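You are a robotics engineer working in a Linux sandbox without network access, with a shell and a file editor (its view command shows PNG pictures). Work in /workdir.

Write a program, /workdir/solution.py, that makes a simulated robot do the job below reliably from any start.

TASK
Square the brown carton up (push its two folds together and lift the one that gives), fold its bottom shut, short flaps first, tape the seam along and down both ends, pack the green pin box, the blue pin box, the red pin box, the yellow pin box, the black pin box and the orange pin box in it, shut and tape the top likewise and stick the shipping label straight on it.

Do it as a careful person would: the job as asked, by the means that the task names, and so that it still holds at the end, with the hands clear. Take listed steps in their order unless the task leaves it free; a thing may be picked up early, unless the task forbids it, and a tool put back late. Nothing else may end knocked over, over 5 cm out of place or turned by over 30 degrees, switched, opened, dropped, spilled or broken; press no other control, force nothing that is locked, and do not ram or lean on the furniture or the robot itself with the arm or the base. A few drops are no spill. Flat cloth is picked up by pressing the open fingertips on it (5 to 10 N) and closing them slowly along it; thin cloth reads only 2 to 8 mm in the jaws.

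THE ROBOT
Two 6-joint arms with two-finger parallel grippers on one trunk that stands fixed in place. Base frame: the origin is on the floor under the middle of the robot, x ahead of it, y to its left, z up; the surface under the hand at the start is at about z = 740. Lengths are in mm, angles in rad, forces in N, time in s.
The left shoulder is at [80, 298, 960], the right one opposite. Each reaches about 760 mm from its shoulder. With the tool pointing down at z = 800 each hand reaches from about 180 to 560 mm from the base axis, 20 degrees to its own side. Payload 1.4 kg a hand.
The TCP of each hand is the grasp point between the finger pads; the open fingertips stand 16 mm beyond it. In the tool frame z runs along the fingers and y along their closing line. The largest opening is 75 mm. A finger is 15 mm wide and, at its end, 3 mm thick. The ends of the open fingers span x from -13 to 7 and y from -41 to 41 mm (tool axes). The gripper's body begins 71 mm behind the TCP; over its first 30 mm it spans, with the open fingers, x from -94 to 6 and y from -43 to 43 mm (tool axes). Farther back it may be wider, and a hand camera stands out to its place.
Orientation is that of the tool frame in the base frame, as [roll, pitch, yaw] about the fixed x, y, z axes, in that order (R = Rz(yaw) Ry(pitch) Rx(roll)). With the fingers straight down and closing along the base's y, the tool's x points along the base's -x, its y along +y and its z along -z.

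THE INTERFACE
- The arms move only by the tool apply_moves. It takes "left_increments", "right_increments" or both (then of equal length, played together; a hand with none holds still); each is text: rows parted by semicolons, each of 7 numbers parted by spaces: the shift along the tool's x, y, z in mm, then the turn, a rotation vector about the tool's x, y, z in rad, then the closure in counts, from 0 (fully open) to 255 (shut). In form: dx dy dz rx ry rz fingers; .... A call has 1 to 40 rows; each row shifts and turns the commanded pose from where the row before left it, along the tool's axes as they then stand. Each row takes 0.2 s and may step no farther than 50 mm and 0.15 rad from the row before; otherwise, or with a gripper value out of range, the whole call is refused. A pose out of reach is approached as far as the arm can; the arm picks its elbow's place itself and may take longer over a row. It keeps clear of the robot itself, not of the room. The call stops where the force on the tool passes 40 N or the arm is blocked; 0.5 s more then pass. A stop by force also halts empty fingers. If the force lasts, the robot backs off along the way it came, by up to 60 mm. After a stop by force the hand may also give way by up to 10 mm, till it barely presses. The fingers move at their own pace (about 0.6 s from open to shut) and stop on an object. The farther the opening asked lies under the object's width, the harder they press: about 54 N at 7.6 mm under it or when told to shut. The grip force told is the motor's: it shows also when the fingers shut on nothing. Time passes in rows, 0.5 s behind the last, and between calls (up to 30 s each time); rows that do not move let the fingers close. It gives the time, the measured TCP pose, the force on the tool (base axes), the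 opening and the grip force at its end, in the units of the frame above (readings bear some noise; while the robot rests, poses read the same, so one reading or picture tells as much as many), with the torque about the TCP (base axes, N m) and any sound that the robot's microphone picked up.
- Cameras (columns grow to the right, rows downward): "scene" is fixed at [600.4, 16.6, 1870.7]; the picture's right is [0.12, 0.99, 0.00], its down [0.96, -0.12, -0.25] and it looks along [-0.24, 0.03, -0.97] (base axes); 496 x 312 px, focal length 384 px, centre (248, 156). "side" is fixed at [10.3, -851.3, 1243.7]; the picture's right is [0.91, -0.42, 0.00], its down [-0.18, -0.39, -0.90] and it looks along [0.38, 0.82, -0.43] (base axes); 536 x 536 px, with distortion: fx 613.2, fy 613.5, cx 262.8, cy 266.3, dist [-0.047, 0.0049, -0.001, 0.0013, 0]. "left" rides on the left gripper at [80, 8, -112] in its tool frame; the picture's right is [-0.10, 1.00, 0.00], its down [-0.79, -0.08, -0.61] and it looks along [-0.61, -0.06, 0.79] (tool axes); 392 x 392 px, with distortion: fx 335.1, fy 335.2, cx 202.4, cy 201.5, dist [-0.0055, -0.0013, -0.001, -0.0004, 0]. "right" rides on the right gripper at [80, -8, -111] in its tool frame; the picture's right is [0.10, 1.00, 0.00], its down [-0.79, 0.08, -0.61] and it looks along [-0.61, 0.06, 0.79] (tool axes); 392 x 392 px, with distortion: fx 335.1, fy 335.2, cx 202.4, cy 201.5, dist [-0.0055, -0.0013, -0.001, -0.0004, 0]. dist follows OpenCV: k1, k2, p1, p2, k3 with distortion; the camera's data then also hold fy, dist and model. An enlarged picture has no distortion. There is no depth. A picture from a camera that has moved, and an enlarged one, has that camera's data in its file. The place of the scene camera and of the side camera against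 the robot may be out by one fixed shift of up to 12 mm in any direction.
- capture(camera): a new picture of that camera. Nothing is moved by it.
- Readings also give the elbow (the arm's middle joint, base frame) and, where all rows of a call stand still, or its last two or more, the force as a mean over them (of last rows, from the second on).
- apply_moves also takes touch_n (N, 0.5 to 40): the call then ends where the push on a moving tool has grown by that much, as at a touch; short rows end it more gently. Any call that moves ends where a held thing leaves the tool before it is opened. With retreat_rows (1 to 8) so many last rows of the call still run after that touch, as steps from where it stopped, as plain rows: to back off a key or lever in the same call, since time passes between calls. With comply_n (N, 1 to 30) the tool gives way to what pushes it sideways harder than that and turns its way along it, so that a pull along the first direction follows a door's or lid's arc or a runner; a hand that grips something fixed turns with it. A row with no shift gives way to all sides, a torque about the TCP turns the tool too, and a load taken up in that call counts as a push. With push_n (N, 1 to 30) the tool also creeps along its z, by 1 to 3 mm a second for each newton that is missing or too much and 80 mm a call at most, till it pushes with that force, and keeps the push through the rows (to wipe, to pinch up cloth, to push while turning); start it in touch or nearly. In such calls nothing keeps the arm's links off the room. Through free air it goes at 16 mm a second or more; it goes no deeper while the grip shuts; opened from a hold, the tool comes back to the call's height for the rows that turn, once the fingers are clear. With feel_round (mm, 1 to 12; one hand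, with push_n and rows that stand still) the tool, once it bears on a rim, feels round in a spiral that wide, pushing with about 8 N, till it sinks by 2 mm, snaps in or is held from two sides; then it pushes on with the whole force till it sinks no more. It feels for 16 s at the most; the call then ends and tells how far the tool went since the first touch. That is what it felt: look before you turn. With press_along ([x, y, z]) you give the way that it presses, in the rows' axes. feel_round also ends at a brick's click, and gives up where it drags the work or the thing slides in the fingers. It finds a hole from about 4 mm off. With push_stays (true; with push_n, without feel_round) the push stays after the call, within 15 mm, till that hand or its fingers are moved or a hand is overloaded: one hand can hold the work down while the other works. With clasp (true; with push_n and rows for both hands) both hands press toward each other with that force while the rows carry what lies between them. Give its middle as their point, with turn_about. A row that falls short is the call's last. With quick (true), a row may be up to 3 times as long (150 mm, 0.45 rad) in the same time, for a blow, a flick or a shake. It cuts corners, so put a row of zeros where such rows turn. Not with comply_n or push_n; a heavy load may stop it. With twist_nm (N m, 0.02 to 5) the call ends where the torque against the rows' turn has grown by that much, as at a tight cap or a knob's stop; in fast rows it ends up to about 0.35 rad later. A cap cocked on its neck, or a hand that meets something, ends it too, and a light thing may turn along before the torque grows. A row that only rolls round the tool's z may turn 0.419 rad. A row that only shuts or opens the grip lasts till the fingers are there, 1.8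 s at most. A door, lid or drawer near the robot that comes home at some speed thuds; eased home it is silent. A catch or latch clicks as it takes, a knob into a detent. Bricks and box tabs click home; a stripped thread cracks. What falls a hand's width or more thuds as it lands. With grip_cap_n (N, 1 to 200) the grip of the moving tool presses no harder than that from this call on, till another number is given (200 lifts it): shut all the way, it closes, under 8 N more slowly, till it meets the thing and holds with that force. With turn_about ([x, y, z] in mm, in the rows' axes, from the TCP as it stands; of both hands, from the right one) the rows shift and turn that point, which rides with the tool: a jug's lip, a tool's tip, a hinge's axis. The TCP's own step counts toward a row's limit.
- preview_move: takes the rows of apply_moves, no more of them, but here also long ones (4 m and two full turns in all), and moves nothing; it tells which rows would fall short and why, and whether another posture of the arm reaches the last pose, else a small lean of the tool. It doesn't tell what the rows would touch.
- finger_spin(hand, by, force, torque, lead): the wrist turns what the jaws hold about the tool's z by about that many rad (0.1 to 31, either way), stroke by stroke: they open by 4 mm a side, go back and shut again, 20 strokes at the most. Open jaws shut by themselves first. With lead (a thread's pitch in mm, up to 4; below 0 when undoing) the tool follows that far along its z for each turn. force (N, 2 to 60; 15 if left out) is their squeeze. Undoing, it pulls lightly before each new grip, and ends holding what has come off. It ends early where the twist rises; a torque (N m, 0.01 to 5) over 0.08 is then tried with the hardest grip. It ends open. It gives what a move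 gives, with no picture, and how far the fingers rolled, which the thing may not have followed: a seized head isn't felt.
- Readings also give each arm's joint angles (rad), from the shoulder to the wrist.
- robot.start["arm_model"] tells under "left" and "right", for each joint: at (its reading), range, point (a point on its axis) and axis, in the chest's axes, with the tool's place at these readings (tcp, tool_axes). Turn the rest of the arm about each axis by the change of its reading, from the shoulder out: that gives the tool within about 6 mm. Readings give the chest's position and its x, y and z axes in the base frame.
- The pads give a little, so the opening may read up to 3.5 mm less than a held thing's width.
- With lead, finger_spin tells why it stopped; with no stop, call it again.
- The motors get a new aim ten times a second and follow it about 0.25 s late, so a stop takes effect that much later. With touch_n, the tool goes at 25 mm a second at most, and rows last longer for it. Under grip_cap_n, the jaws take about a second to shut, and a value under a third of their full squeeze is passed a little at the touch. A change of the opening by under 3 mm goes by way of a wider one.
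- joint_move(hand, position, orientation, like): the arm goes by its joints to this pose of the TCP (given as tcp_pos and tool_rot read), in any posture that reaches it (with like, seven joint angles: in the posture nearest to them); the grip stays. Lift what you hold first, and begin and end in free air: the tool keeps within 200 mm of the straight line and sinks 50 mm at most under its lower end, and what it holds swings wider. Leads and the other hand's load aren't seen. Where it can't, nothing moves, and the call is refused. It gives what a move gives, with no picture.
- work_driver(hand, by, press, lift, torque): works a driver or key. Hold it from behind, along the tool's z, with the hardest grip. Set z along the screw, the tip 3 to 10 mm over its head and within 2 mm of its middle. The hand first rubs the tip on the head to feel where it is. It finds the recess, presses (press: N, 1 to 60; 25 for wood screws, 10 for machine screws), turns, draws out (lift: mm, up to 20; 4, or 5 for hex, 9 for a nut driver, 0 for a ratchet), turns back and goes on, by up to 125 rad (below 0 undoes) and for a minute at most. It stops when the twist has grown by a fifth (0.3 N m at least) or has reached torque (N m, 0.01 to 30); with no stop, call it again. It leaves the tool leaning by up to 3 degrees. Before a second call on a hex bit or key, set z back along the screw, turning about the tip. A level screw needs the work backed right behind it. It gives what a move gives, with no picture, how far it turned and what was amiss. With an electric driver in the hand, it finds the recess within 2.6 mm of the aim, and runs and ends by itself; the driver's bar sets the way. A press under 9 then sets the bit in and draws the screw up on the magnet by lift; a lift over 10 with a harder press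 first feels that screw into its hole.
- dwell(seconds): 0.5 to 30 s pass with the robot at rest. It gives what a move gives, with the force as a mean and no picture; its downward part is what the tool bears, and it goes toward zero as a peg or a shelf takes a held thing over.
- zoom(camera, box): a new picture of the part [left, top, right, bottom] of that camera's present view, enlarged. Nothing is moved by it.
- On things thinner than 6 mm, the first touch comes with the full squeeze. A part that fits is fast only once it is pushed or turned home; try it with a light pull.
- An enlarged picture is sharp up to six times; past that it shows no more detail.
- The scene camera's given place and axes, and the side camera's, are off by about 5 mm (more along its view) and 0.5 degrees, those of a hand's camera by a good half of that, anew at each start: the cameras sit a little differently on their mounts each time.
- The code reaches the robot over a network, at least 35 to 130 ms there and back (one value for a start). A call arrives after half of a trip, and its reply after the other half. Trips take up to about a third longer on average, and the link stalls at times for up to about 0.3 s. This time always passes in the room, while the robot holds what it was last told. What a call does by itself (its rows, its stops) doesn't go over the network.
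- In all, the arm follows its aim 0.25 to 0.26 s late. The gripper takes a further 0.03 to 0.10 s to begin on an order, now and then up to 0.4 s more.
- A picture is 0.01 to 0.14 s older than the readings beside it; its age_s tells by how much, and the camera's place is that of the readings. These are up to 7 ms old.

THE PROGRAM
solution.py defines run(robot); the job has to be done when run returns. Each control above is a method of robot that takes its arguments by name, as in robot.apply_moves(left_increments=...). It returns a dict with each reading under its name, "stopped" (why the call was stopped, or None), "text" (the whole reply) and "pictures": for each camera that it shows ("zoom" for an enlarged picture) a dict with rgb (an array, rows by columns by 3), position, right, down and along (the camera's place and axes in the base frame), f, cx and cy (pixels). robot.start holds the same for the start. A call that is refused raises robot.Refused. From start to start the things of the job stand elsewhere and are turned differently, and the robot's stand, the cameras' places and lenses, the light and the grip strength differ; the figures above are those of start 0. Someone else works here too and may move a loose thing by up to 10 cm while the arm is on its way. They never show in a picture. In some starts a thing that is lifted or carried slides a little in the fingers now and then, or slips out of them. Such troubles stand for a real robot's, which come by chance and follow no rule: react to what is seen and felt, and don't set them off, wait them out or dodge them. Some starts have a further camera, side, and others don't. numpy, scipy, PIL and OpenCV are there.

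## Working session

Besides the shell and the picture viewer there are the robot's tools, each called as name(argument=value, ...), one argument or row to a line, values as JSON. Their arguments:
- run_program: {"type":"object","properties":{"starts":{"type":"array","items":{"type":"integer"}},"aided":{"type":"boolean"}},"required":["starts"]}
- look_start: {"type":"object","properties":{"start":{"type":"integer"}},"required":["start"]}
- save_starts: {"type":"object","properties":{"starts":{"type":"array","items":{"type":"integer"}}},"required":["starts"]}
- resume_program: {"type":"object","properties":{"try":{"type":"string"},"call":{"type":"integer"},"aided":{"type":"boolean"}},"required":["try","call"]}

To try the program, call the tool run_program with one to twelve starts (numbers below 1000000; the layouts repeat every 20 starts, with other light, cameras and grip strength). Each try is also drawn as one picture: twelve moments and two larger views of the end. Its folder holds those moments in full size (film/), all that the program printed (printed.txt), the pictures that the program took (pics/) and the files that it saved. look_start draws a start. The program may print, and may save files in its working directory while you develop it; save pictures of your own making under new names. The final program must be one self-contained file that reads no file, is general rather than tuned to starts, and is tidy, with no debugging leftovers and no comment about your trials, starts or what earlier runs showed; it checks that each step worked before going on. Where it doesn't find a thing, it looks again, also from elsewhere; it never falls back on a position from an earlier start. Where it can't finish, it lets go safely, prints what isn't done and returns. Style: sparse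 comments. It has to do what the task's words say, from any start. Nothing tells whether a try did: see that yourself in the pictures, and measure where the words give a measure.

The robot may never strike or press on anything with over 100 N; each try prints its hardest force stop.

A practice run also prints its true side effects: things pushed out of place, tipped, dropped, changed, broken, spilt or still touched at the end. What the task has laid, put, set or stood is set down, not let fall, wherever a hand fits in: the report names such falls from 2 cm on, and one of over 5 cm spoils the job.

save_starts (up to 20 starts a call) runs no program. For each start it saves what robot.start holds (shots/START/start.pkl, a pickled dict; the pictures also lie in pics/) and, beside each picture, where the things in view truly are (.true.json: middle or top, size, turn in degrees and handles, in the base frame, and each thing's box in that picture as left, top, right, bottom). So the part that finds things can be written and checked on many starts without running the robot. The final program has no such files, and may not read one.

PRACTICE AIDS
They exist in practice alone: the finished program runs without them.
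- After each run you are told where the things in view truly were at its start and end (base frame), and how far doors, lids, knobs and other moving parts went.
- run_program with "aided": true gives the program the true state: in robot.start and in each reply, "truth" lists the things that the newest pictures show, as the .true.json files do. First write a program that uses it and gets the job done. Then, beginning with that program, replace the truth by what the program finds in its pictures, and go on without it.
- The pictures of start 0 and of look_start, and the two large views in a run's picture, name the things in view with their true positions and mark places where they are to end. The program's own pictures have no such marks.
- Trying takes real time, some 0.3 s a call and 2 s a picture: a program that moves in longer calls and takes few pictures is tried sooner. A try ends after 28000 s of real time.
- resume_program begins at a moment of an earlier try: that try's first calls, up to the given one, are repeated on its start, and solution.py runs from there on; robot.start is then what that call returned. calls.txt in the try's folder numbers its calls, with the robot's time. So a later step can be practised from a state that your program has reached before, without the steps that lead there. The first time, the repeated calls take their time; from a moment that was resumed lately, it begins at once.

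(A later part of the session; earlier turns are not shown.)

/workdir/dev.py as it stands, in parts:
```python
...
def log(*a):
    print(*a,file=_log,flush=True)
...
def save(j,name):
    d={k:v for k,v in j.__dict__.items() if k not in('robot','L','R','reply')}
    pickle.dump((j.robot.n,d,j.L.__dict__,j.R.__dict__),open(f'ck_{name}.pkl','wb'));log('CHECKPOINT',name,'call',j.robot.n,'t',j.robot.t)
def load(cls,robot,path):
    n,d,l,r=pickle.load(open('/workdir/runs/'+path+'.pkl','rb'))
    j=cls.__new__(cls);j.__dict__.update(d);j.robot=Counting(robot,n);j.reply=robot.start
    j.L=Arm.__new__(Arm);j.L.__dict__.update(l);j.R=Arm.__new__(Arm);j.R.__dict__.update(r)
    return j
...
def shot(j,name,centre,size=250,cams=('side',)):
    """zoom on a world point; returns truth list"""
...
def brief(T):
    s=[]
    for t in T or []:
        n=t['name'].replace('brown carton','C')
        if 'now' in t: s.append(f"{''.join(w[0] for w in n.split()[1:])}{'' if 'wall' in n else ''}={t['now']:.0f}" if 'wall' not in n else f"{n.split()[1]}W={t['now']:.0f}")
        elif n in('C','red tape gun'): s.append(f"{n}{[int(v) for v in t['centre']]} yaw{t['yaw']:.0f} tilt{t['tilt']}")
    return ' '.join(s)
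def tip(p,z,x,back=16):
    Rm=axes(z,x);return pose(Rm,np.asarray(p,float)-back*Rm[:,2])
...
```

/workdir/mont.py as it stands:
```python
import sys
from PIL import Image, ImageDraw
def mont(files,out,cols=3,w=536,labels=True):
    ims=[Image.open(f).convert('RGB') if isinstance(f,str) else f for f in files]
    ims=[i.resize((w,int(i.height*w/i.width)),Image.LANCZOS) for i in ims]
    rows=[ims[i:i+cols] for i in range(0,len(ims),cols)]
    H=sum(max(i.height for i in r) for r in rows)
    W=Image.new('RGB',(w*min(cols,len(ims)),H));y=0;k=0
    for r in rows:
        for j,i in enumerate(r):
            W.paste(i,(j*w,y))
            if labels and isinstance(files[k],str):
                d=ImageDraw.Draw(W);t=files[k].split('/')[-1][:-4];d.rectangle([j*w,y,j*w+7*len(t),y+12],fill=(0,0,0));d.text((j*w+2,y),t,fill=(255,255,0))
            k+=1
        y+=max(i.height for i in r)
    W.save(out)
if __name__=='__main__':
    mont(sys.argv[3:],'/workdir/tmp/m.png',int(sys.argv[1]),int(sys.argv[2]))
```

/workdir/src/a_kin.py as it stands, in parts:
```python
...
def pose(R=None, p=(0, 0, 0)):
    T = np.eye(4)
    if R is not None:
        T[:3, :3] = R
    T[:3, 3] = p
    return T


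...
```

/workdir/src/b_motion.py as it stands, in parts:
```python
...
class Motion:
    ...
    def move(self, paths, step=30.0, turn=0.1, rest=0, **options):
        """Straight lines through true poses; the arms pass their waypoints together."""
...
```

```bash
cd /workdir && cat src/b_motion.py && cat dev.py && cat solution.py && cat show.sh
```

```text
class Failed(Exception):
    pass


class Arm:
    """One arm. Poses handed in and out are true ones; the motors' frame differs by the joint offsets."""

    def __init__(self, name, start):
        self.name, self.side = name, 1 if name == "right" else -1
        self.offset, self.bias = np.zeros(6), np.zeros(6)
        self.fingers = 0
        self.loads = {}
        self.take(start)
        self.cmd, self.last = self.read.copy(), None
        self.mount = inv(self.read) @ camera_pose(start["pictures"][name]) if name in start["pictures"] else None

    def take(self, reply):
        n = self.name
        self.read = pose(Rotation.from_euler("xyz", reply[n + "_tool_rot"]).as_matrix(), reply[n + "_tcp_pos"])
        self.q = np.array(reply[n + "_joint angles"])[[0, 1, 3, 4, 5, 6]]
        self.force = np.array(reply.get(n + "_mean force", reply[n + "_force"]), float)
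        self.moment = np.array(reply[n + "_moment"], float)
        self.gap, self.squeeze = reply[n + "_finger_gap"], reply[n + "_gripper_force"]

    @property
    def now(self):
        return fk(self.side, self.q + self.offset)

    @property
    def aim(self):
        return self.last if self.last is not None else self.now

    def give(self, q):
        """How far the joints yield to the loads: each a force that the hand exerts, and its point in the tool."""
        if not self.loads:
            return np.zeros(6)
        T, points, ways = chain(self.side, q)
        return sum((np.cross(at(T, p) - points, f) * ways).sum(1) for f, p in self.loads.values()) / STIFFNESS

    def motor(self, T):
        q = ik(self.side, T)[0]
        q = q - self.offset + self.bias + self.give(q)
        return fk(self.side, np.clip(q, Q_LOW + 0.004, Q_HIGH - 0.004))

    def margin(self, T):
        q, m = ik(self.side, T)
        q = q - self.offset
        return min(m + 0.03, (q - Q_LOW).min(), (Q_HIGH - q).min())


def camera_pose(picture):
    R = np.array([picture["right"], picture["down"], picture["along"]], float).T
    return pose(Rotation.from_matrix(R).as_matrix(), picture["position"])


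def counts(opening):
    return int(round(min(255, max(0, 255 * (1 - opening / 75)))))


class Motion:
    def __init__(self, robot):
        self.robot = robot
        self.L, self.R = Arm("left", robot.start), Arm("right", robot.start)
        self.reply = robot.start

    def took(self, reply):
        self.reply = reply
        self.L.take(reply)
        self.R.take(reply)

    def play(self, plans, **options):
        """Sends motor poses, a row each. Returns why it stopped, or None."""
        total = len(next(iter(plans.values())))
        for first in range(0, total, 40):
            text = {}
            for arm, poses in plans.items():
                rows, last = [], arm.cmd
                for T in poses[first:first + 40]:
                    D = inv(last) @ T
                    rows.append(" ".join(f"{v:.5f}" for v in [*D[:3, 3], *rotvec(D[:3, :3])]) + f" {arm.fingers}")
                    last = T
                text[arm.name + "_increments"] = ";".join(rows)
            self.took(self.robot.apply_moves(**text, **options))
            stopped = self.reply["stopped"]
            for arm, poses in plans.items():
                part = poses[first:first + 40]
                arm.cmd = nearest_on([arm.cmd] + part, arm.read) if stopped else part[-1]
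            if stopped:
                return stopped
        return None

    def move(self, paths, step=30.0, turn=0.1, rest=0, **options):
        """Straight lines through true poses; the arms pass their waypoints together."""
        paths = {arm: [p] if isinstance(p, np.ndarray) else list(p) for arm, p in paths.items()}
        count = max(len(p) for p in paths.values())
        paths = {arm: [arm.aim] + p + p[-1:] * (count - len(p)) for arm, p in paths.items()}
        plans = {arm: [] for arm in paths}
        for k in range(count):
            gaps = np.array([gap_between(p[k], p[k + 1]) for p in paths.values()])
            n = max(1, math.ceil(max(gaps[:, 0].max() / step, gaps[:, 1].max() / turn) - 1e-6))
            for arm, p in paths.items():
                plans[arm] += [arm.motor(blend(p[k], p[k + 1], (i + 1) / n)) for i in range(n)]
        for arm, p in paths.items():
            plans[arm] = eased(arm, arm.motor(p[0]), plans[arm])
        stopped = self.play(refined({arm: p + p[-1:] * rest for arm, p in plans.items()}), **options)
        for arm, p in paths.items():
            arm.last = None if stopped else p[-1]
        return stopped

    def swing(self, goals, rate=0.11):
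        """Goes by the joints, in free air."""
        ends = {arm: (ik(arm.side, arm.cmd)[0], ik(arm.side, arm.motor(T))[0]) for arm, T in goals.items()}
        n = max(1, math.ceil(max(abs(b - a).max() for a, b in ends.values()) / rate))
        stopped = self.play(refined({arm: [fk(arm.side, a + (b - a) * (i + 1) / n) for i in range(n)]
                                     for arm, (a, b) in ends.items()}))
        for arm, T in goals.items():
            arm.last = None if stopped else T
        return stopped

    def hold(self, *arms, rows=2, **options):
        return self.play({arm: [arm.cmd] * rows for arm in arms}, **options)

    def grip(self, arm, opening, **options):
        arm.fingers = counts(opening)
        return self.hold(arm, rows=1, **options)

    def settle(self, goals, tolerance=1.2, tries=3):
        """Trims the joint commands until the readings match the goals; for free air."""
        for _ in range(tries):
            off = {arm: T for arm, T in goals.items()
                   if gap_between(arm.now, T)[0] > tolerance or gap_between(arm.now, T)[1] > 0.012 * tolerance}
            if not off:
                return
            for arm, T in off.items():
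                error = ik(arm.side, T)[0] - arm.q - arm.offset
                arm.bias = np.clip(arm.bias + error, -0.25, 0.25)
            self.move(off)


def eased(arm, first, poses, rows=5):
    """Spreads a change of trim or load over the first rows."""
    jump = ik(arm.side, arm.cmd)[0] - ik(arm.side, first)[0]
    rows = min(rows, len(poses))
    return [fk(arm.side, ik(arm.side, T)[0] + jump * (1 - (i + 1) / rows)) if i + 1 < rows else T
            for i, T in enumerate(poses)]


def refined(plans):
    """Splits rows that are too long for the robot."""
    out = {arm: [] for arm in plans}
    last = {arm: arm.cmd for arm in plans}
    for k in range(len(next(iter(plans.values())))):
        gaps = np.array([gap_between(last[arm], p[k]) for arm, p in plans.items()])
        n = max(1, math.ceil(max(gaps[:, 0].max() / 48, gaps[:, 1].max() / 0.145)))
        for arm, p in plans.items():
            out[arm] += [blend(last[arm], p[k], (i + 1) / n) for i in range(n)]
            last[arm] = p[k]
    return out


def nearest_on(poses, T):
    """The pose on a polyline of poses that is nearest to T."""
    best, least = poses[0], math.inf
    for A, B in zip(poses, poses[1:]):
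        d = np.r_[B[:3, 3] - A[:3, 3], 100 * rotvec(B[:3, :3] @ A[:3, :3].T)]
        e = np.r_[T[:3, 3] - A[:3, 3], 100 * rotvec(T[:3, :3] @ A[:3, :3].T)]
        s = min(1.0, max(0.0, d @ e / (d @ d + 1e-9)))
        miss = np.linalg.norm(e - s * d)
        if miss < least:
            best, least = blend(A, B, s), miss
    return best
# development harness: exec'd by the experiment solution.py
import glob as _g, pickle, time, os, sys, traceback
for _f in sorted(_g.glob('/workdir/src/*.py')): exec(compile(open(_f).read(),_f,'exec'))
from PIL import Image
np.set_printoptions(precision=1,suppress=True,linewidth=200)
_log=open('log.txt','a')
def log(*a):
    print(*a,file=_log,flush=True)
class Counting:
    def __init__(s,robot,n=0): s.r=robot;s.n=n;s.start=robot.start;s.Refused=robot.Refused;s.t=robot.start.get('t',0)
    def __getattr__(s,k):
        f=getattr(s.r,k)
        def g(**kw):
            s.n+=1
            r=f(**kw)
            s.t=r.get('t',s.t)
            if r.get('stopped'): log('   STOP',s.n,r['stopped'][:110])
            if 'sound' in r or 'heard' in r.get('text',''): log('   SOUND',s.n,r.get('sound'),[l for l in r['text'].split('\n') if 'heard' in l or 'sound' in l])
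            if 'short' in r.get('text',''): log('   TEXT',s.n,[l for l in r['text'].split('\n') if 'short' in l][0][:200])
            return r
        return g
def save(j,name):
    d={k:v for k,v in j.__dict__.items() if k not in('robot','L','R','reply')}
    pickle.dump((j.robot.n,d,j.L.__dict__,j.R.__dict__),open(f'ck_{name}.pkl','wb'));log('CHECKPOINT',name,'call',j.robot.n,'t',j.robot.t)
def load(cls,robot,path):
    n,d,l,r=pickle.load(open('/workdir/runs/'+path+'.pkl','rb'))
    j=cls.__new__(cls);j.__dict__.update(d);j.robot=Counting(robot,n);j.reply=robot.start
    j.L=Arm.__new__(Arm);j.L.__dict__.update(l);j.R=Arm.__new__(Arm);j.R.__dict__.update(r)
    return j
_k=[0]
def shot(j,name,centre,size=250,cams=('side',)):
    """zoom on a world point; returns truth list"""
    out=None
    for cam in cams:
        p=j.cams[cam];c=at(inv(camera_pose(p)),centre);u=p['f']*c[:2]/c[2]+[p['cx'],p['cy']];h=p['f']*size/c[2]
        H,W=p['shape'][:2];hx=h*W/H
        box=[int(max(0,u[0]-hx)),int(max(0,u[1]-h)),int(min(W,u[0]+hx)),int(min(H,u[1]+h))]
        r=j.robot.zoom(camera=cam,box=box);_k[0]+=1
        Image.fromarray(r['pictures']['zoom']['rgb']).save(f's{_k[0]:02d}_{name}_{cam}.png');out=r.get('truth')
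    return out
def hshot(j,name,arm):
    r=j.robot.capture(camera=arm.name);_k[0]+=1
    Image.fromarray(r['pictures'][arm.name]['rgb']).save(f's{_k[0]:02d}_{name}_{arm.name}.png');return r
def cams_of(robot): return {c:{**{k:v for k,v in p.items() if k!='rgb'},'shape':p['rgb'].shape} for c,p in robot.start['pictures'].items()}
def state(j,tag='',arms=None):
    log(tag,'n',j.robot.n,*[f"| {a.name[0]} now {a.now[:3,3]} aim-now {a.aim[:3,3]-a.now[:3,3]} dr {deg(rotvec(a.aim[:3,:3]@a.now[:3,:3].T))} F {a.force} gap {a.gap}" for a in arms or (j.L,j.R)])
def brief(T):
    s=[]
    for t in T or []:
        n=t['name'].replace('brown carton','C')
        if 'now' in t: s.append(f"{''.join(w[0] for w in n.split()[1:])}{'' if 'wall' in n else ''}={t['now']:.0f}" if 'wall' not in n else f"{n.split()[1]}W={t['now']:.0f}")
        elif n in('C','red tape gun'): s.append(f"{n}{[int(v) for v in t['centre']]} yaw{t['yaw']:.0f} tilt{t['tilt']}")
    return ' '.join(s)
def tip(p,z,x,back=16):
    Rm=axes(z,x);return pose(Rm,np.asarray(p,float)-back*Rm[:,2])
def fresh(robot,cls=None):
    j=(cls or Motion)(Counting(robot));j.cams=cams_of(robot)
    j.L.offset=rad([.67,-.1,-1.32,1.54,2.75,1.43]);j.R.offset=rad([.03,.01,.42,.59,-.62,-1.58])
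    return j
def taus(a):
    _,P,A=chain(a.side,a.q);tau=np.array([np.dot(np.cross((a.read[:3,3]-P[i])/1000,a.force)+a.moment,A[i]) for i in range(6)])
    log('   tau',np.round(tau,2).tolist(),'dq',np.round(ik(a.side,a.cmd)[0]-a.q,3).tolist())
def hzoom(j,name,arm,pt,size):
    C=arm.now@arm.mount;c=at(inv(C),pt);u=335*c[:2]/c[2]+202;h=max(33,335*size/c[2])
    r=j.robot.zoom(camera=arm.name,box=[int(v) for v in np.clip([u[0]-h,u[1]-h,u[0]+h,u[1]+h],0,392)]);_k[0]+=1
    Image.fromarray(r['pictures']['zoom']['rgb']).save(f's{_k[0]:02d}_{name}_{arm.name}.png');return r
exec(open('/workdir/dev.py').read())
def run(robot):
    j=fresh(robot);L,R=j.L,j.R
    F=pose(rz(rad(6)),[435,86,740]);u,v=F[:3,0],F[:3,1]
    def lt(y,z,a=25): return tip(at(F,[20,y,z]),-v*np.tan(rad(a))-Z+.1*u,-u)
    def rt(y,z,a=-3): return tip(at(F,[15,y,z]),v*np.tan(rad(a))-Z+.3*u,-u)
    def loc(a): return at(inv(F)@a.now,[0,0,16])
    def look(n): log(n,brief(shot(j,n,at(F,[0,-70,40]),200)));state(j,n)
    L.fingers=R.fingers=255
    j.swing({L:lt(120,120),R:rt(-283,120)})
    G={L:lt(120,20),R:rt(-283,20)};j.move(G);j.settle(G)
    j.move({L:lt(120,-8),R:rt(-283,-8)},step=6);zl=loc(L)[2];zr=loc(R)[2];log(loc(L),loc(R))
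    j.move({L:lt(120,zl-3),R:rt(-283,zr+3)});save(j,'down')
    f=10
    L.loads['p']=(-v*f,[0,0,14]);R.loads['p']=(v*f,[0,0,10])
    j.move({L:lt(112,zl-3),R:rt(-272,zr+3)},step=2,rest=3);look('push')
    for h in [12,24,36,50]:
        j.move({R:rt(-272+h*h/320,zr+3+h)},step=3,rest=3);look(f'h{h}')
        if loc(R)[1]>-240: break
#!/bin/bash
# show.sh COLS WIDTH : log + montage of the newest run's s*.png
d=$(ls -d /workdir/runs/*/ | tail -1); cd $d; echo $d; cut -c1-${3:-260} log.txt; ls s[0-9]*.png >/dev/null 2>&1 && python3 /workdir/mont.py $1 $2 s[0-9]*.png; date +%T
```

View /workdir/start0/pics/000_scene.png

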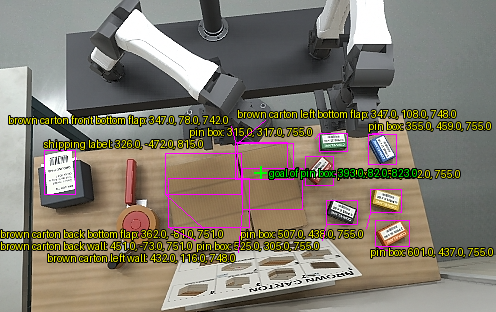

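View /workdir/start0/pics/000_side.png

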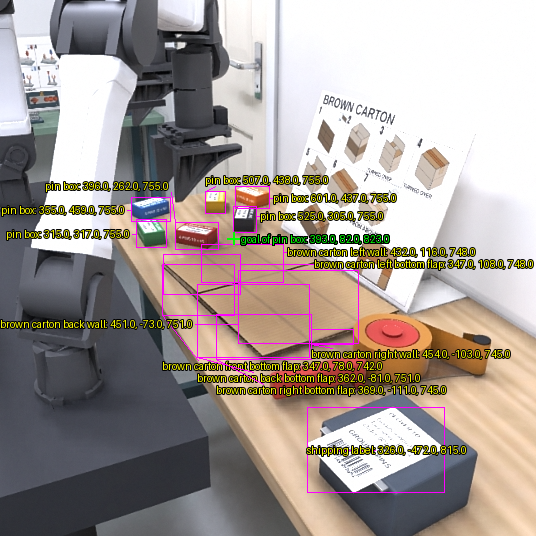

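```bash
cd /workdir && python3 -c "
import json
d=json.load(open('shots/0/pics/000_scene.true.json'))
d=d if isinstance(d,list) else d.get('things',d)
for t in d: print(t)
" ; ls runs/ pics tmp; ls runs/011_start0
```

```text
{'name': 'brown carton', 'centre': [435.0, 86.0, 742.0], 'size': [220.0, 96.0, 4.0], 'yaw': -84.0, 'tilt': 0, 'foot_top_z': [740.0, 743.0]}
{'name': 'pin box', 'centre': [315.0, 317.0, 755.0], 'size': [75.0, 44.0, 30.0], 'yaw': -93.0, 'tilt': 0, 'foot_top_z': [740.0, 770.0], 'box': [319, 133, 347, 151]}
{'name': 'brown carton inside', 'top': [393.0, 82.0, 823.0], 'size': [208.0, 148.0], 'yaw': -84.0}
{'name': 'pin box', 'centre': [355.0, 459.0, 755.0], 'size': [75.0, 44.0, 30.0], 'yaw': -163.0, 'tilt': 0, 'foot_top_z': [740.0, 770.0], 'box': [368, 134, 396, 164]}
{'name': 'pin box', 'centre': [396.0, 262.0, 755.0], 'size': [75.0, 44.0, 30.0], 'yaw': -49.0, 'tilt': 0, 'foot_top_z': [740.0, 770.0], 'box': [305, 156, 333, 185]}
{'name': 'pin box', 'centre': [507.0, 438.0, 755.0], 'size': [75.0, 44.0, 30.0], 'yaw': -114.0, 'tilt': 0, 'foot_top_z': [740.0, 770.0], 'box': [370, 189, 401, 212]}
{'name': 'pin box', 'centre': [525.0, 305.0, 755.0], 'size': [75.0, 44.0, 30.0], 'yaw': -119.0, 'tilt': 0, 'foot_top_z': [740.0, 770.0], 'box': [326, 200, 357, 224]}
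{'name': 'pin box', 'centre': [601.0, 437.0, 755.0], 'size': [75.0, 44.0, 30.0], 'yaw': -71.0, 'tilt': 0, 'foot_top_z': [740.0, 770.0], 'box': [375, 220, 409, 246]}
{'name': 'shipping label', 'centre': [326.0, -472.0, 815.0], 'size': [76.0, 114.0, 0.0], 'yaw': -85.0, 'tilt': 0, 'foot_top_z': [814.0, 816.0], 'box': [44, 150, 75, 194]}
{'name': 'brown carton front bottom flap', 'centre': [347.0, 78.0, 742.0], 'handles': [[311.0, 110.0, 742.0]], 'moves': 'turns', 'axis': [-0.1, 1.0, 0.0], 'pivot': [387.0, 82.0, 742.0], 'now': 0.0, 'shut_open': [90.0, 0.0], 'box': [235, 142, 287, 179]}
{'name': 'brown carton left bottom flap', 'centre': [347.0, 108.0, 748.0], 'handles': [[318.0, 79.0, 749.0]], 'moves': 'turns', 'axis': [0.1, -0.99, 0.03], 'pivot': [388.0, 112.0, 748.0], 'now': 0.0, 'shut_open': [90.0, 0.0], 'box': [237, 143, 293, 179]}
{'name': 'brown carton back bottom flap', 'centre': [362.0, -81.0, 751.0], 'handles': [[334.0, -120.0, 751.0]], 'moves': 'turns', 'axis': [0.1, -1.0, 0.0], 'pivot': [403.0, -77.0, 751.0], 'now': 0.0, 'shut_open': [90.0, 0.0], 'box': [165, 153, 241, 194]}
{'name': 'brown carton right bottom flap', 'centre': [369.0, -111.0, 745.0], 'handles': [[335.0, -89.0, 744.0]], 'moves': 'turns', 'axis': [-0.1, 0.99, -0.03], 'pivot': [410.0, -107.0, 745.0], 'now': -0.0, 'shut_open': [90.0, 0.0]}
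{'name': 'brown carton left wall', 'centre': [432.0, 116.0, 748.0], 'moves': 'turns', 'axis': [-1.0, -0.1, 0.0], 'pivot': [440.0, 37.0, 749.0], 'now': 2.0, 'shut_open': [90.0, 0.0], 'box': [242, 168, 302, 209]}
{'name': 'brown carton back wall', 'centre': [451.0, -73.0, 751.0], 'moves': 'turns', 'axis': [-1.0, -0.1, 0.0], 'pivot': [462.0, -182.0, 749.0], 'now': 178.0, 'shut_open': [90.0, 0.0], 'box': [168, 178, 249, 227]}
{'name': 'brown carton right wall', 'centre': [454.0, -103.0, 745.0], 'moves': 'turns', 'axis': [-1.0, -0.1, 0.0], 'pivot': [446.0, -23.0, 743.0], 'now': 2.0, 'shut_open': [90.0, 0.0]}
pics:

runs/:
002_start0
003_start0
004_start0
004_start9
005_start0
006_start0
007_start0
008_start0
009_start0
010_start0
011_start0
012_start0

tmp:
a.png
all_scene.png
ba_004_start0.pkl
ba_004_start9.pkl
m.png
mask.png
calls.txt
ck_a30.pkl
ck_in.pkl
film
film.png
log.txt
pics
printed.txt
s01_ledge_side.png
s02_in_side.png
s03_a10_side.png
s04_a20_side.png
s05_a30_side.png
s06_rel_side.png
solution.py
```

```bash
cd /workdir && cat runs/011_start0/solution.py; cat runs/011_start0/log.txt; python3 mont.py 3 500 runs/011_start0/s0*.png; ls runs/002_start0 runs/003_start0 runs/002_start0/pics | head -60
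```

```text
exec(open('/workdir/dev.py').read())
def run(robot):
    j=fresh(robot);L,R=j.L,j.R
    F=pose(rz(rad(6)),[435,86,740]);u,v=F[:3,0],F[:3,1]
    def lt(x,z,a=25): return tip(at(F,[x,-10,z]),u*np.tan(rad(a))-Z,v)
    def rt(y,z,a=10): return tip(at(F,[5,y,z]),v*np.tan(rad(a))-Z+.4*u,-u)
    def loc(a): return at(inv(F)@a.now,[0,0,16])
    def look(n): log(n,brief(shot(j,n,at(F,[-40,-70,40]),200)));state(j,n)
    L.fingers=R.fingers=255
    j.swing({L:lt(-138,120),R:rt(-283,120)})
    G={L:lt(-138,20),R:rt(-283,20)};j.move(G);j.settle(G)
    j.move({L:lt(-138,-8),R:rt(-283,-8)},step=6);z0=loc(L)[2];zr=loc(R)[2]
    log(loc(L))
    for x in range(-135,-118,2):
        j.move({L:[lt(x-2,22),lt(x,22),lt(x,-8)]},step=8);log(x,loc(L))
        if loc(L)[2]>z0+2: break
    shot(j,'ledge',at(F,[-128,-10,8]),50)
    j.move({L:lt(x,-14),R:rt(-283,zr+2)})
    j.move({R:rt(-262,zr+2)},step=4);look('in');save(j,'in')
    prev=0
    for th in [10,20,30]:
        P=[]
        for t in np.arange(prev+5,th+1,5):
            r=148-t*0.15
            P.append(rt(-110-r*np.cos(rad(t))-5*np.sin(rad(t)),zr+r*np.sin(rad(t)),10+min(t*.9,38)))
        j.move({R:P},step=6);prev=th
        look(f'a{th}')
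        if np.linalg.norm(R.force)>15: return
    save(j,'a30')
    j.move({R:shifted(R.aim,-v*50)},step=8);look('rel')
[-135.5  -11.5    5. ]
-135 [-134.1  -12.4    5.4]
-133 [-131.9  -12.7    5.5]
-131 [-130.2  -12.9    5.4]
-129 [-127.5  -12.8    7.1]
in C[438, 86, 742] yaw-85 tilt0 fbf=-0 lbf=0 rightW=2 red tape gun[457, -279, 769] yaw-5 tilt0 backW=178 rbf=-0 leftW=2
in n 14 | l now [303.9  59.  760.7] aim-now [ -2.9   2.9 -20.2] dr [-1.   2.6  0.4] F [-6.6  0.1 14.2] gap 0.3 | r now [ 460.8 -188.3  755.2] aim-now [ 1.  11.1  1.2] dr [ 1.4 -0.2  0.3] F [-1.3 -0.9  0.5] gap 0.0
CHECKPOINT in call 14 t 21.8
a10 C[438, 86, 742] yaw-85 tilt0 fbf=-0 lbf=0 rightW=5 red tape gun[457, -279, 769] yaw-5 tilt0 backW=175 rbf=-0 leftW=5
a10 n 16 | l now [303.9  59.  760.7] aim-now [ -2.9   2.9 -20.2] dr [-1.   2.6  0.4] F [-5.4  0.  14.2] gap 0.3 | r now [ 459.9 -184.4  764.2] aim-now [ 1.6 11.8 15.1] dr [ 2.7 -0.3  0.5] F [ 1.9 -0.6 -2.1] gap 0.0
a20 C[438, 87, 748] yaw-84 tilt3 fbf=-0 lbf=0 rightW=10 red tape gun[457, -279, 769] yaw-5 tilt0 backW=170 rtf=-0 rbf=-0
a20 n 18 | l now [304.6  59.  761. ] aim-now [ -3.5   2.9 -20.5] dr [-1.   2.8  0.4] F [-5.2  1.  11.9] gap 0.3 | r now [ 460.5 -183.5  784.9] aim-now [ 0.8 15.8 17.8] dr [3.5 0.  1. ] F [ 1.5 -0.8 -1.6] gap 0.0
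a30 C[439, 89, 748] yaw-84 tilt3 fbf=0 lbf=0 rightW=19 red tape gun[457, -279, 769] yaw-5 tilt0 backW=161 rbf=-0 leftW=19
a30 n 20 | l now [305.7  59.5 760.6] aim-now [ -4.7   2.4 -20.1] dr [-1.2  3.3  0.3] F [-3.9  1.3 11.4] gap 0.3 | r now [ 463.2 -176.7  806.6] aim-now [-2.4 18.2 17.1] dr [3.9 0.5 1.4] F [ 0.1 -4.  -0.9] gap 0.0
CHECKPOINT a30 call 20 t 27.1
rel C[440, 89, 742] yaw-83 tilt0 fbf=-0 lbf=0 red tape gun[457, -279, 769] yaw-5 tilt0 rightW=3 leftW=3 bbf=0 rbf=-0
rel n 22 | l now [306.1  59.2 760.8] aim-now [ -5.1   2.7 -20.3] dr [-1.2  3.4  0.3] F [-3.8  1.1 11.7] gap 0.3 | r now [ 462.6 -210.   819.8] aim-now [3.5 1.7 3.8] dr [-0.1 -0.4  0.2] F [-2.1  0.6  0.2] gap 0.0
runs/002_start0:
calls.txt
card.png
card1.png
card2.png
card3.png
carton.png
film
film.png
gun.png
gun2.png
gunS.png
gunS2.png
lab.png
pics
printed.txt
solution.py

runs/002_start0/pics:
000_left.json
000_left.png
000_right.json
000_right.png
000_scene.json
000_scene.png
000_side.json
000_side.png
001_zoom.json
001_zoom.png
002_zoom.json
002_zoom.png
003_zoom.json
003_zoom.png
004_zoom.json
004_zoom.png
005_zoom.json
005_zoom.png
006_zoom.json
006_zoom.png
007_zoom.json
007_zoom.png
008_zoom.json
008_zoom.png
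009_zoom.json
009_zoom.png
010_zoom.json
010_zoom.png

runs/003_start0:
calls.txt
film
film.png
pics
printed.txt
solution.py
```

View /workdir/tmp/m.png

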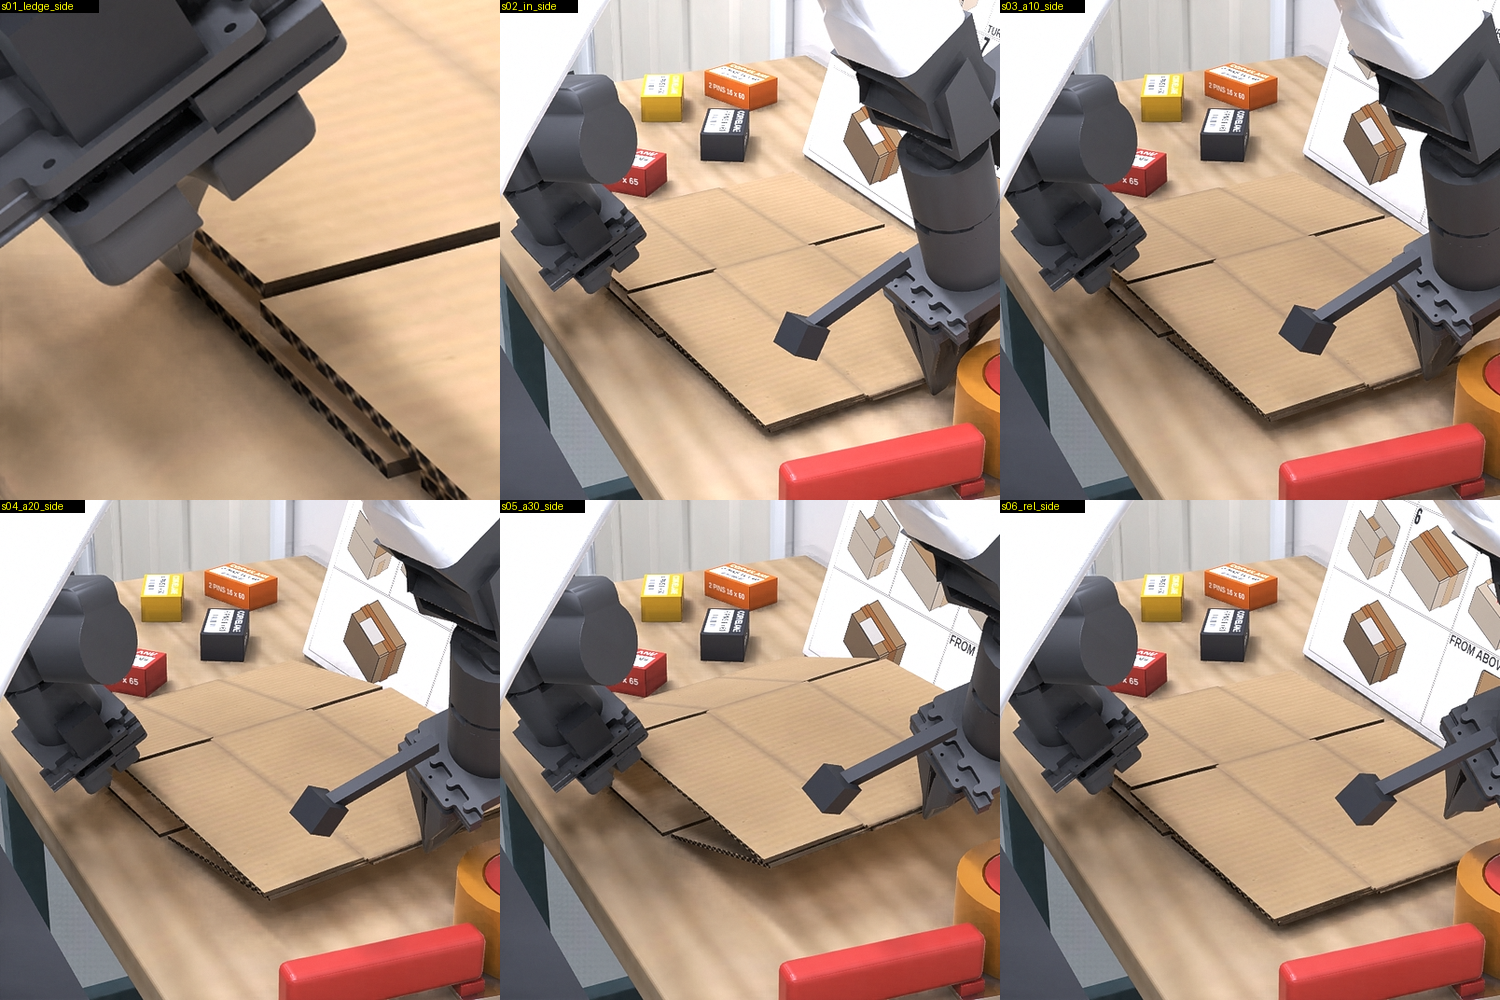

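```bash
cd /workdir && cat runs/012_start0/log.txt | cut -c1-250; cat > solution.py <<'EOF'
exec(open('/workdir/dev.py').read())
def run(robot):
    j=load(Motion,robot,'012_start0/ck_down');L,R=j.L,j.R
    F=pose(rz(rad(6)),[435,86,740]);u,v=F[:3,0],F[:3,1]
    def lt(y,z,a=25): return tip(at(F,[20,y,z]),-v*np.tan(rad(a))-Z+.1*u,-u)
    def rt(y,z,a=-3): return tip(at(F,[15,y,z]),v*np.tan(rad(a))-Z+.3*u,-u)
    def loc(a): return at(inv(F)@a.now,[0,0,16])
    def look(n):
        T=shot(j,n,at(F,[0,-70,40]),200);log(n,brief(T),[t['now'] for t in T if 'wall' in t['name']],loc(L),loc(R),L.force,R.force)
        return max(min(t['now'],180-t['now']) for t in T if 'wall' in t['name'])
    zl=loc(L)[2];zr=loc(R)[2];log(zl,zr)
    for la,f in [(25,25),(38,25)]:
        L.loads={};R.loads={}
        j.move({L:lt(120,zl-3,la),R:rt(-283,zr+3)})
        for ff in (f/3,2*f/3,f):
            L.loads['p']=(-v*ff,[0,0,14]);R.loads['p']=(v*ff,[0,0,10])
            j.move({L:lt(112,zl-3,la),R:rt(-272,zr+3)},step=2,rest=3)
        look('push')
        for h in [12,24,36]:
            j.move({R:rt(-272+h*h/320,zr+3+h)},step=3,rest=3)
            if look(f'h{h}')>6: return
        j.move({R:rt(-272,zr+3)},step=5)
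EOF
```

```text
[ 22.  118.2   5.5] [  15.6 -284.    -0.8]
CHECKPOINT down call 7 t 8.0
push C[435, 79, 742] yaw-84 tilt0 rightW=2 red tape gun[457, -279, 769] yaw-5 tilt0 leftW=2 ltf=0 backW=178 rbf=-0 btf=0
push n 9 | l now [442.8 197.3 763. ] aim-now [-1.8  8.7 -6.1] dr [3.2 0.3 0.3] F [-1.2  9.4  1.2] gap 0.3 | r now [ 474.4 -184.8  756.8] aim-now [-0.7  2.2  0.7] dr [-0.5  0.1 -0.8] F [  0.8 -10.2   2. ] gap 0.0
h12 C[435, 80, 742] yaw-85 tilt0 rightW=2 red tape gun[457, -279, 769] yaw-5 tilt0 leftW=2 ltf=0 backW=178 rbf=-0 btf=0
h12 n 11 | l now [442.8 197.6 762.8] aim-now [-1.8  8.4 -5.9] dr [3.1 0.3 0.3] F [-1.3  9.4  0.8] gap 0.3 | r now [ 471.9 -185.1  757. ] aim-now [ 1.7  2.9 12.6] dr [-0.4 -0.5 -0.9] F [ 1.8 -9.5 -1.1] gap 0.0
h24 C[433, 80, 744] yaw-86 tilt1 rightW=2 red tape gun[457, -279, 769] yaw-5 tilt0 leftW=2 ltf=0 backW=178 rbf=-0 btf=0
h24 n 13 | l now [442.9 197.9 762.7] aim-now [-1.8  8.1 -5.7] dr [2.9 0.3 0.3] F [-2.2  9.9  1.8] gap 0.3 | r now [ 467.5 -185.   766.5] aim-now [ 6.   4.2 15. ] dr [ 0.  -1.5 -1.1] F [ 1.1 -9.9 -0.7] gap 0.0
h36 C[433, 80, 748] yaw-86 tilt3 rightW=2 red tape gun[457, -279, 769] yaw-5 tilt0 leftW=2 rtf=-0 ltf=0 backW=178 rbf=-0
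h36 n 15 | l now [442.9 197.9 762.7] aim-now [-1.8  8.1 -5.7] dr [2.9 0.3 0.3] F [-1.4  9.7  1.7] gap 0.3 | r now [ 467.5 -183.9  779.1] aim-now [ 5.7  5.3 14.5] dr [ 0.1 -1.5 -1. ] F [  0.8 -10.6  -0.8] gap 0.0
h50 C[434, 80, 752] yaw-85 tilt6 rightW=2 leftW=2 red tape gun[457, -279, 769] yaw-5 tilt0 rtf=-0 ltf=0 backW=178 rbf=-0
h50 n 17 | l now [442.9 198.1 762.6] aim-now [-1.9  8.  -5.6] dr [2.9 0.3 0.2] F [-1.6 10.2  2.3] gap 0.3 | r now [ 468.3 -182.1  794.1] aim-now [ 4.6  7.2 13.4] dr [ 0.4 -1.4 -0.9] F [  0.9 -10.9  -0.3] gap 0.0
```

resume_program(
  try="012_start0",
  call=7,
  aided=true,
)

```text
start 0: the program ran to its end; ended at 36 s after 21 calls; force stops 0; side effects: pk carton is still touched; pk carton left is still touched; pk carton back is still touched; picture: runs/013_start0/film.png
truly, at the start (base frame, mm): brown carton middle [435.0, 86.0, 742.0], turned -84.0 degrees; pin box middle [315.0, 317.0, 755.0], turned -93.0 degrees; brown carton inside top [393.0, 82.0, 823.0], turned -84.0 degrees; pin box middle [355.0, 459.0, 755.0], turned -163.0 degrees; pin box middle [396.0, 262.0, 755.0], turned -49.0 degrees; pin box middle [507.0, 438.0, 755.0], turned -114.0 degrees; pin box middle [525.0, 305.0, 755.0], turned -119.0 degrees; pin box middle [601.0, 437.0, 755.0], turned -71.0 degrees; shipping label middle [326.0, -472.0, 815.0], turned -85.0 degrees; brown carton front bottom flap middle [347.0, 78.0, 742.0], turned to 0.0 degrees (shut 90.0, open 0.0); brown carton left bottom flap middle [347.0, 108.0, 748.0], turned to 0.0 degrees (shut 90.0, open 0.0); brown carton back bottom flap middle [362.0, -81.0, 751.0], turned to 0.0 degrees (shut 90.0, open 0.0); brown carton right bottom flap middle [369.0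, -111.0, 745.0], turned to -0.0 degrees (shut 90.0, open 0.0); brown carton left wall middle [432.0, 116.0, 748.0], turned to 2.0 degrees (shut 90.0, open 0.0); brown carton back wall middle [451.0, -73.0, 751.0], turned to 178.0 degrees (shut 90.0, open 0.0); brown carton right wall middle [454.0, -103.0, 745.0], turned to 2.0 degrees (shut 90.0, open 0.0)
truly, at the end (base frame, mm): brown carton middle [434.0, 84.0, 742.0], turned -84.0 degrees; pin box middle [315.0, 317.0, 755.0], turned -93.0 degrees; brown carton inside top [392.0, 79.0, 823.0], turned -84.0 degrees; pin box middle [355.0, 459.0, 755.0], turned -163.0 degrees; pin box middle [396.0, 263.0, 755.0], turned -48.0 degrees; pin box middle [507.0, 438.0, 755.0], turned -114.0 degrees; pin box middle [525.0, 305.0, 755.0], turned -119.0 degrees; pin box middle [601.0, 437.0, 755.0], turned -71.0 degrees; shipping label middle [326.0, -472.0, 815.0], turned -85.0 degrees; brown carton right wall middle [453.0, -105.0, 753.0], turned to 8.2 degrees (shut 90.0, open 0.0); brown carton left wall middle [431.0, 114.0, 757.0], turned to 8.2 degrees (shut 90.0, open 0.0); red tape gun middle [457.0, -279.0, 769.0], turned -5.0 degrees; brown carton right top flap middle [538.0, -96.0, 753.0], turned to -0.0 degrees (shut 90.0, open 0.0); brown carton left top flap middle [515.0, 123.0, 757.0], turned to 0.0 degrees (shut 90.0, open 0.0); brown carton back wall middle [450.0, -74.0, 769.0], turned to 171.8 degrees (shut 90.0, open 0.0); brown carton right bottom flap middle [369.0, -114.0, 753.0], turned to -0.0 degrees (shut 90.0, open 0.0)
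truly, parts that move: brown carton front bottom flap turns from 90 (shut) to 0 (open) degrees: 0 at the start, 0 to 0 on the way, 0 at the end; brown carton left bottom flap turns from 90 (shut) to 0 (open) degrees: 0 at the start, 0 to 0 on the way, 0 at the end; brown carton back bottom flap turns from 90 (shut) to 0 (open) degrees: 0 at the start, 0 to 0 on the way, 0 at the end; brown carton right bottom flap turns from 90 (shut) to 0 (open) degrees: -0 at the start, -0 to -0 on the way, -0 at the end; brown carton left wall turns from 90 (shut) to 0 (open) degrees: 2 at the start, 2 to 8.2 on the way, 8.2 at the end; brown carton back wall turns from 90 (shut) to 0 (open) degrees: 178 at the start, 171.8 to 178 on the way, 171.8 at the end; brown carton right wall turns from 90 (shut) to 0 (open) degrees: 2 at the start, 2 to 8.2 on the way, 8.2 at the end; brown carton left top flap turns from 90 (shut) to 0 (open) degrees: 0 at the start, 0 to 0 on the way, 0 at the end
```

```bash
cd /workdir && ./show.sh 4 400
```

```text
/workdir/runs/013_start0/
6.247504402773412 0.0001360174755671295
push C[435, 81, 742] yaw-84 tilt0 rightW=2 red tape gun[457, -279, 769] yaw-5 tilt0 leftW=2 ltf=0 backW=178 rbf=-0 btf=0 [2.0, 2.0, 178.0] [ 21.7 100.   10.6] [  14.3 -266.9    0.8] [-2.6 24.1  0.6] [  2.3 -24.8   0.5]
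h12 C[434, 81, 742] yaw-85 tilt0 rightW=2 red tape gun[457, -279, 769] yaw-5 tilt0 leftW=2 ltf=0 backW=178 rbf=-0 btf=0 [2.0, 2.0, 178.0] [ 21.7 100.   10.6] [  12.6 -266.8    2.7] [-2.4 23.7  0.6] [  3.2 -23.7  -1. ]
h24 C[434, 81, 746] yaw-85 tilt2 rightW=2 red tape gun[457, -279, 769] yaw-5 tilt0 leftW=2 rtf=-0 ltf=0 backW=178 rbf=-0 [2.0, 2.0, 178.0] [ 21.7 100.   10.6] [  11.5 -266.2   15. ] [-2.7 23.8  0.7] [  2.1 -24.1  -0.3]
h36 C[435, 81, 750] yaw-85 tilt4 rightW=2 leftW=2 red tape gun[457, -279, 769] yaw-5 tilt0 rtf=-0 ltf=0 backW=178 rbf=-0 [2.0, 2.0, 178.0] [ 21.7 100.   10.6] [  13.  -265.4   28.8] [-2.8 24.1  0.5] [  2.3 -25.1   0.8]
push C[434, 84, 742] yaw-84 tilt0 rightW=2 red tape gun[457, -279, 769] yaw-5 tilt0 leftW=2 ltf=0 backW=178 rbf=-0 btf=0 [2.0, 2.0, 178.0] [ 18.2 103.5   9.8] [  14.3 -263.8    2.7] [-3.  23.3  0.6] [  0.8 -23.6   1.6]
h12 C[434, 84, 742] yaw-84 tilt0 rightW=3 red tape gun[457, -279, 769] yaw-5 tilt0 leftW=3 ltf=0 backW=177 rbf=-0 btf=0 [2.9, 2.9, 177.1] [ 18.6 103.5  10. ] [  14.  -263.9    5.2] [-3.5 22.8  0.9] [  2.1 -23.4  -0.5]
h24 C[434, 84, 742] yaw-84 tilt0 rightW=8 leftW=8 red tape gun[457, -279, 769] yaw-5 tilt0 rtf=-0 ltf=0 backW=172 rbf=-0 [8.2, 8.2, 171.8] [ 18.6 103.5  10. ] [  13.8 -262.5   19.6] [-3.2 22.5  0.1] [  1.9 -23.3   1.3]
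16:17:48
```

```bash
cd /workdir
cat > solution.py <<'EOF'
exec(open('/workdir/dev.py').read())
def run(robot):
    j=load(Motion,robot,'012_start0/ck_down');L,R=j.L,j.R
    F=pose(rz(rad(6)),[435,86,740]);u,v=F[:3,0],F[:3,1]
    def lt(y,z,a=38): return tip(at(F,[20,y,z]),-v*np.tan(rad(a))-Z+.1*u,-u)
    def rt(y,z,a=-3): return tip(at(F,[15,y,z]),v*np.tan(rad(a))-Z+.3*u,-u)
    def loc(a): return at(inv(F)@a.now,[0,0,16])
    def look(n):
        T=shot(j,n,at(F,[0,-40,80]),230);log(n,brief(T),loc(L),loc(R),L.force,R.force)
        return max(min(t['now'],180-t['now']) for t in T if 'wall' in t['name'])
    zl=loc(L)[2];zr=loc(R)[2];log(zl,zr)
    j.move({L:lt(120,zl-3),R:rt(-283,zr+3)})
    def push(f,el=0,fl=None):
        d=v*np.cos(el)-Z*np.sin(el)
        L.loads['p']=(-v*f*np.cos(el),[0,0,14]);R.loads['p']=(d*f,[0,0,10])
    for ff in (8,16,25):
        push(ff);j.move({L:lt(112,zl-3),R:rt(-272,zr+3)},step=2,rest=3)
    j.move({R:rt(-270,zr+30)},step=3,rest=2)
    if look('open')<6: return
    def arc(t):
        t=rad(t);return rt(-110-162*np.cos(t)-3*np.sin(t),160*np.sin(t)-8,-3)
    for t,f in [(16,15),(22,8),(30,5),(45,4),(60,4),(75,4),(90,4)]:
        push(f,rad(t*.42));j.move({L:lt(112,zl-3),R:arc(t)},step=6)
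        if t in(22,45,75,90): look(f'a{t}')
    save(j,'a90')
    for t in (100,):
        push(4,rad(t*.42));j.move({L:lt(112,zl-3),R:arc(t)},step=6);look(f'a{t}')
    push(0);j.move({L:lt(112,zl-3),R:[arc(90),arc(75),arc(60)]},step=8);look('rel')
EOF
```

```text
(no output)
```

resume_program(
  try="012_start0",
  call=7,
  aided=true,
)

```text
start 0: the program ran to its end; ended at 37 s after 21 calls; force stops 0; side effects: pk carton right is still touched; picture: runs/014_start0/film.png
truly, at the start (base frame, mm): brown carton middle [435.0, 86.0, 742.0], turned -84.0 degrees; pin box middle [315.0, 317.0, 755.0], turned -93.0 degrees; brown carton inside top [393.0, 82.0, 823.0], turned -84.0 degrees; pin box middle [355.0, 459.0, 755.0], turned -163.0 degrees; pin box middle [396.0, 262.0, 755.0], turned -49.0 degrees; pin box middle [507.0, 438.0, 755.0], turned -114.0 degrees; pin box middle [525.0, 305.0, 755.0], turned -119.0 degrees; pin box middle [601.0, 437.0, 755.0], turned -71.0 degrees; shipping label middle [326.0, -472.0, 815.0], turned -85.0 degrees; brown carton front bottom flap middle [347.0, 78.0, 742.0], turned to 0.0 degrees (shut 90.0, open 0.0); brown carton left bottom flap middle [347.0, 108.0, 748.0], turned to 0.0 degrees (shut 90.0, open 0.0); brown carton back bottom flap middle [362.0, -81.0, 751.0], turned to 0.0 degrees (shut 90.0, open 0.0); brown carton right bottom flap middle [369.0, -111.0, 745.0], turned to -0.0 degrees (shut 90.0, open 0.0); brown carton left wall middle [432.0, 116.0, 748.0], turned to 2.0 degrees (shut 90.0, open 0.0); brown carton back wall middle [451.0, -73.0, 751.0], turned to 178.0 degrees (shut 90.0, open 0.0); brown carton right wall middle [454.0, -103.0, 745.0], turned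 to 2.0 degrees (shut 90.0, open 0.0)
truly, at the end (base frame, mm): brown carton middle [438.0, 84.0, 742.0], turned -86.0 degrees; pin box middle [315.0, 317.0, 755.0], turned -93.0 degrees; brown carton inside top [396.0, 81.0, 823.0], turned -86.0 degrees; pin box middle [355.0, 459.0, 755.0], turned -163.0 degrees; pin box middle [396.0, 262.0, 755.0], turned -49.0 degrees; pin box middle [507.0, 438.0, 755.0], turned -114.0 degrees; pin box middle [525.0, 305.0, 755.0], turned -119.0 degrees; pin box middle [601.0, 437.0, 755.0], turned -71.0 degrees; shipping label middle [326.0, -472.0, 815.0], turned -85.0 degrees; brown carton right wall middle [448.0, -64.0, 814.0], turned to 62.8 degrees (shut 90.0, open 0.0); brown carton left wall middle [433.0, 159.0, 816.0], turned to 62.8 degrees (shut 90.0, open 0.0); brown carton right top flap middle [533.0, -58.0, 814.0], turned to -0.0 degrees (shut 90.0, open 0.0); brown carton left top flap middle [518.0, 165.0, 816.0], turned to 0.0 degrees (shut 90.0, open 0.0); brown carton back wall middle [443.0, 11.0, 888.0], turned to 117.2 degrees (shut 90.0, open 0.0); brown carton left bottom flap middle [348.0, 153.0, 816.0], turned to 0.0 degrees (shut 90.0, open 0.0); brown carton right bottom flap middle [364.0, -70.0, 814.0], turned to -0.0 degrees (shut 90.0, open 0.0)
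truly, parts that move: brown carton front bottom flap turns from 90 (shut) to 0 (open) degrees: 0 at the start, 0 to 0 on the way, 0 at the end; brown carton left bottom flap turns from 90 (shut) to 0 (open) degrees: 0 at the start, 0 to 0 on the way, 0 at the end; brown carton back bottom flap turns from 90 (shut) to 0 (open) degrees: 0 at the start, 0 to 0 on the way, 0 at the end; brown carton right bottom flap turns from 90 (shut) to 0 (open) degrees: -0 at the start, -0 to -0 on the way, -0 at the end; brown carton left wall turns from 90 (shut) to 0 (open) degrees: 2 at the start, 2 to 105.4 on the way, 62.8 at the end; brown carton back wall turns from 90 (shut) to 0 (open) degrees: 178 at the start, 74.6 to 178 on the way, 117.2 at the end; brown carton right wall turns from 90 (shut) to 0 (open) degrees: 2 at the start, 2 to 105.4 on the way, 62.8 at the end; brown carton left top flap turns from 90 (shut) to 0 (open) degrees: 0 at the start, 0 to 0 on the way, 0 at the end
```

```bash
cd /workdir && ./show.sh 4 400
```

```text
/workdir/runs/014_start0/
6.247504402773412 0.0001360174755671295
open C[438, 81, 742] yaw-86 tilt0 rightW=9 leftW=9 red tape gun[457, -279, 769] yaw-5 tilt0 rtf=-0 backW=171 ltf=0 lbf=0 [ 19.6 100.8  10.9] [  16.3 -265.3   21.3] [-2.4 22.5 -1. ] [  3.1 -23.1   0.9]
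a22 C[436, 83, 744] yaw-87 tilt1 rightW=11 leftW=11 red tape gun[457, -279, 769] yaw-5 tilt0 rtf=-0 backW=169 ltf=0 lbf=0 [ 20.3 107.    7.7] [   7.7 -268.4   35.1] [-1.9  8.2  0.4] [ 2.7 -7.9 -0.9]
a45 C[435, 86, 761] yaw-87 tilt10 rightW=10 leftW=10 rtf=-0 ltf=0 backW=170 lbf=0 red tape gun[457, -279, 769] yaw-5 tilt0 [ 21.7 110.1   7.3] [   7.2 -257.5   90.4] [-1.3  5.4  2. ] [ 1.2 -7.7  0.7]
a75 C[437, 85, 742] yaw-86 tilt0 leftW=73 rightW=73 ltf=0 rtf=-0 backW=108 lbf=0 btf=0 [ 21.2 111.3   7. ] [  16.  -162.9  150.5] [0.9 4.7 3.2] [-2.8 -4.8  4.7]
a90 C[437, 84, 742] yaw-86 tilt0 leftW=95 rightW=95 rtf=-0 ltf=0 lbf=0 backW=85 rbf=-0 [ 21.1 110.5   5.6] [  17.2 -105.8  144.9] [-0.6  3.2  0.3] [-3.3 -4.1 -0.8]
CHECKPOINT a90 call 24 t 30.7
a100 C[436, 83, 743] yaw-87 tilt1 leftW=105 rightW=105 rtf=-0 ltf=0 lbf=0 backW=75 rbf=-0 [ 21.8 110.2   6.2] [ 15.7 -80.3 140.7] [-0.1  1.5  2.1] [-3.1 -4.5  0.2]
rel C[438, 84, 742] yaw-86 tilt0 rightW=63 leftW=63 rtf=-0 ltf=0 backW=117 lbf=0 rbf=-0 [ 22.3 111.6   5.6] [  12.5 -197.8  118.9] [-1.6  1.3  2. ] [1.9 0.8 0.3]
16:20:23
```

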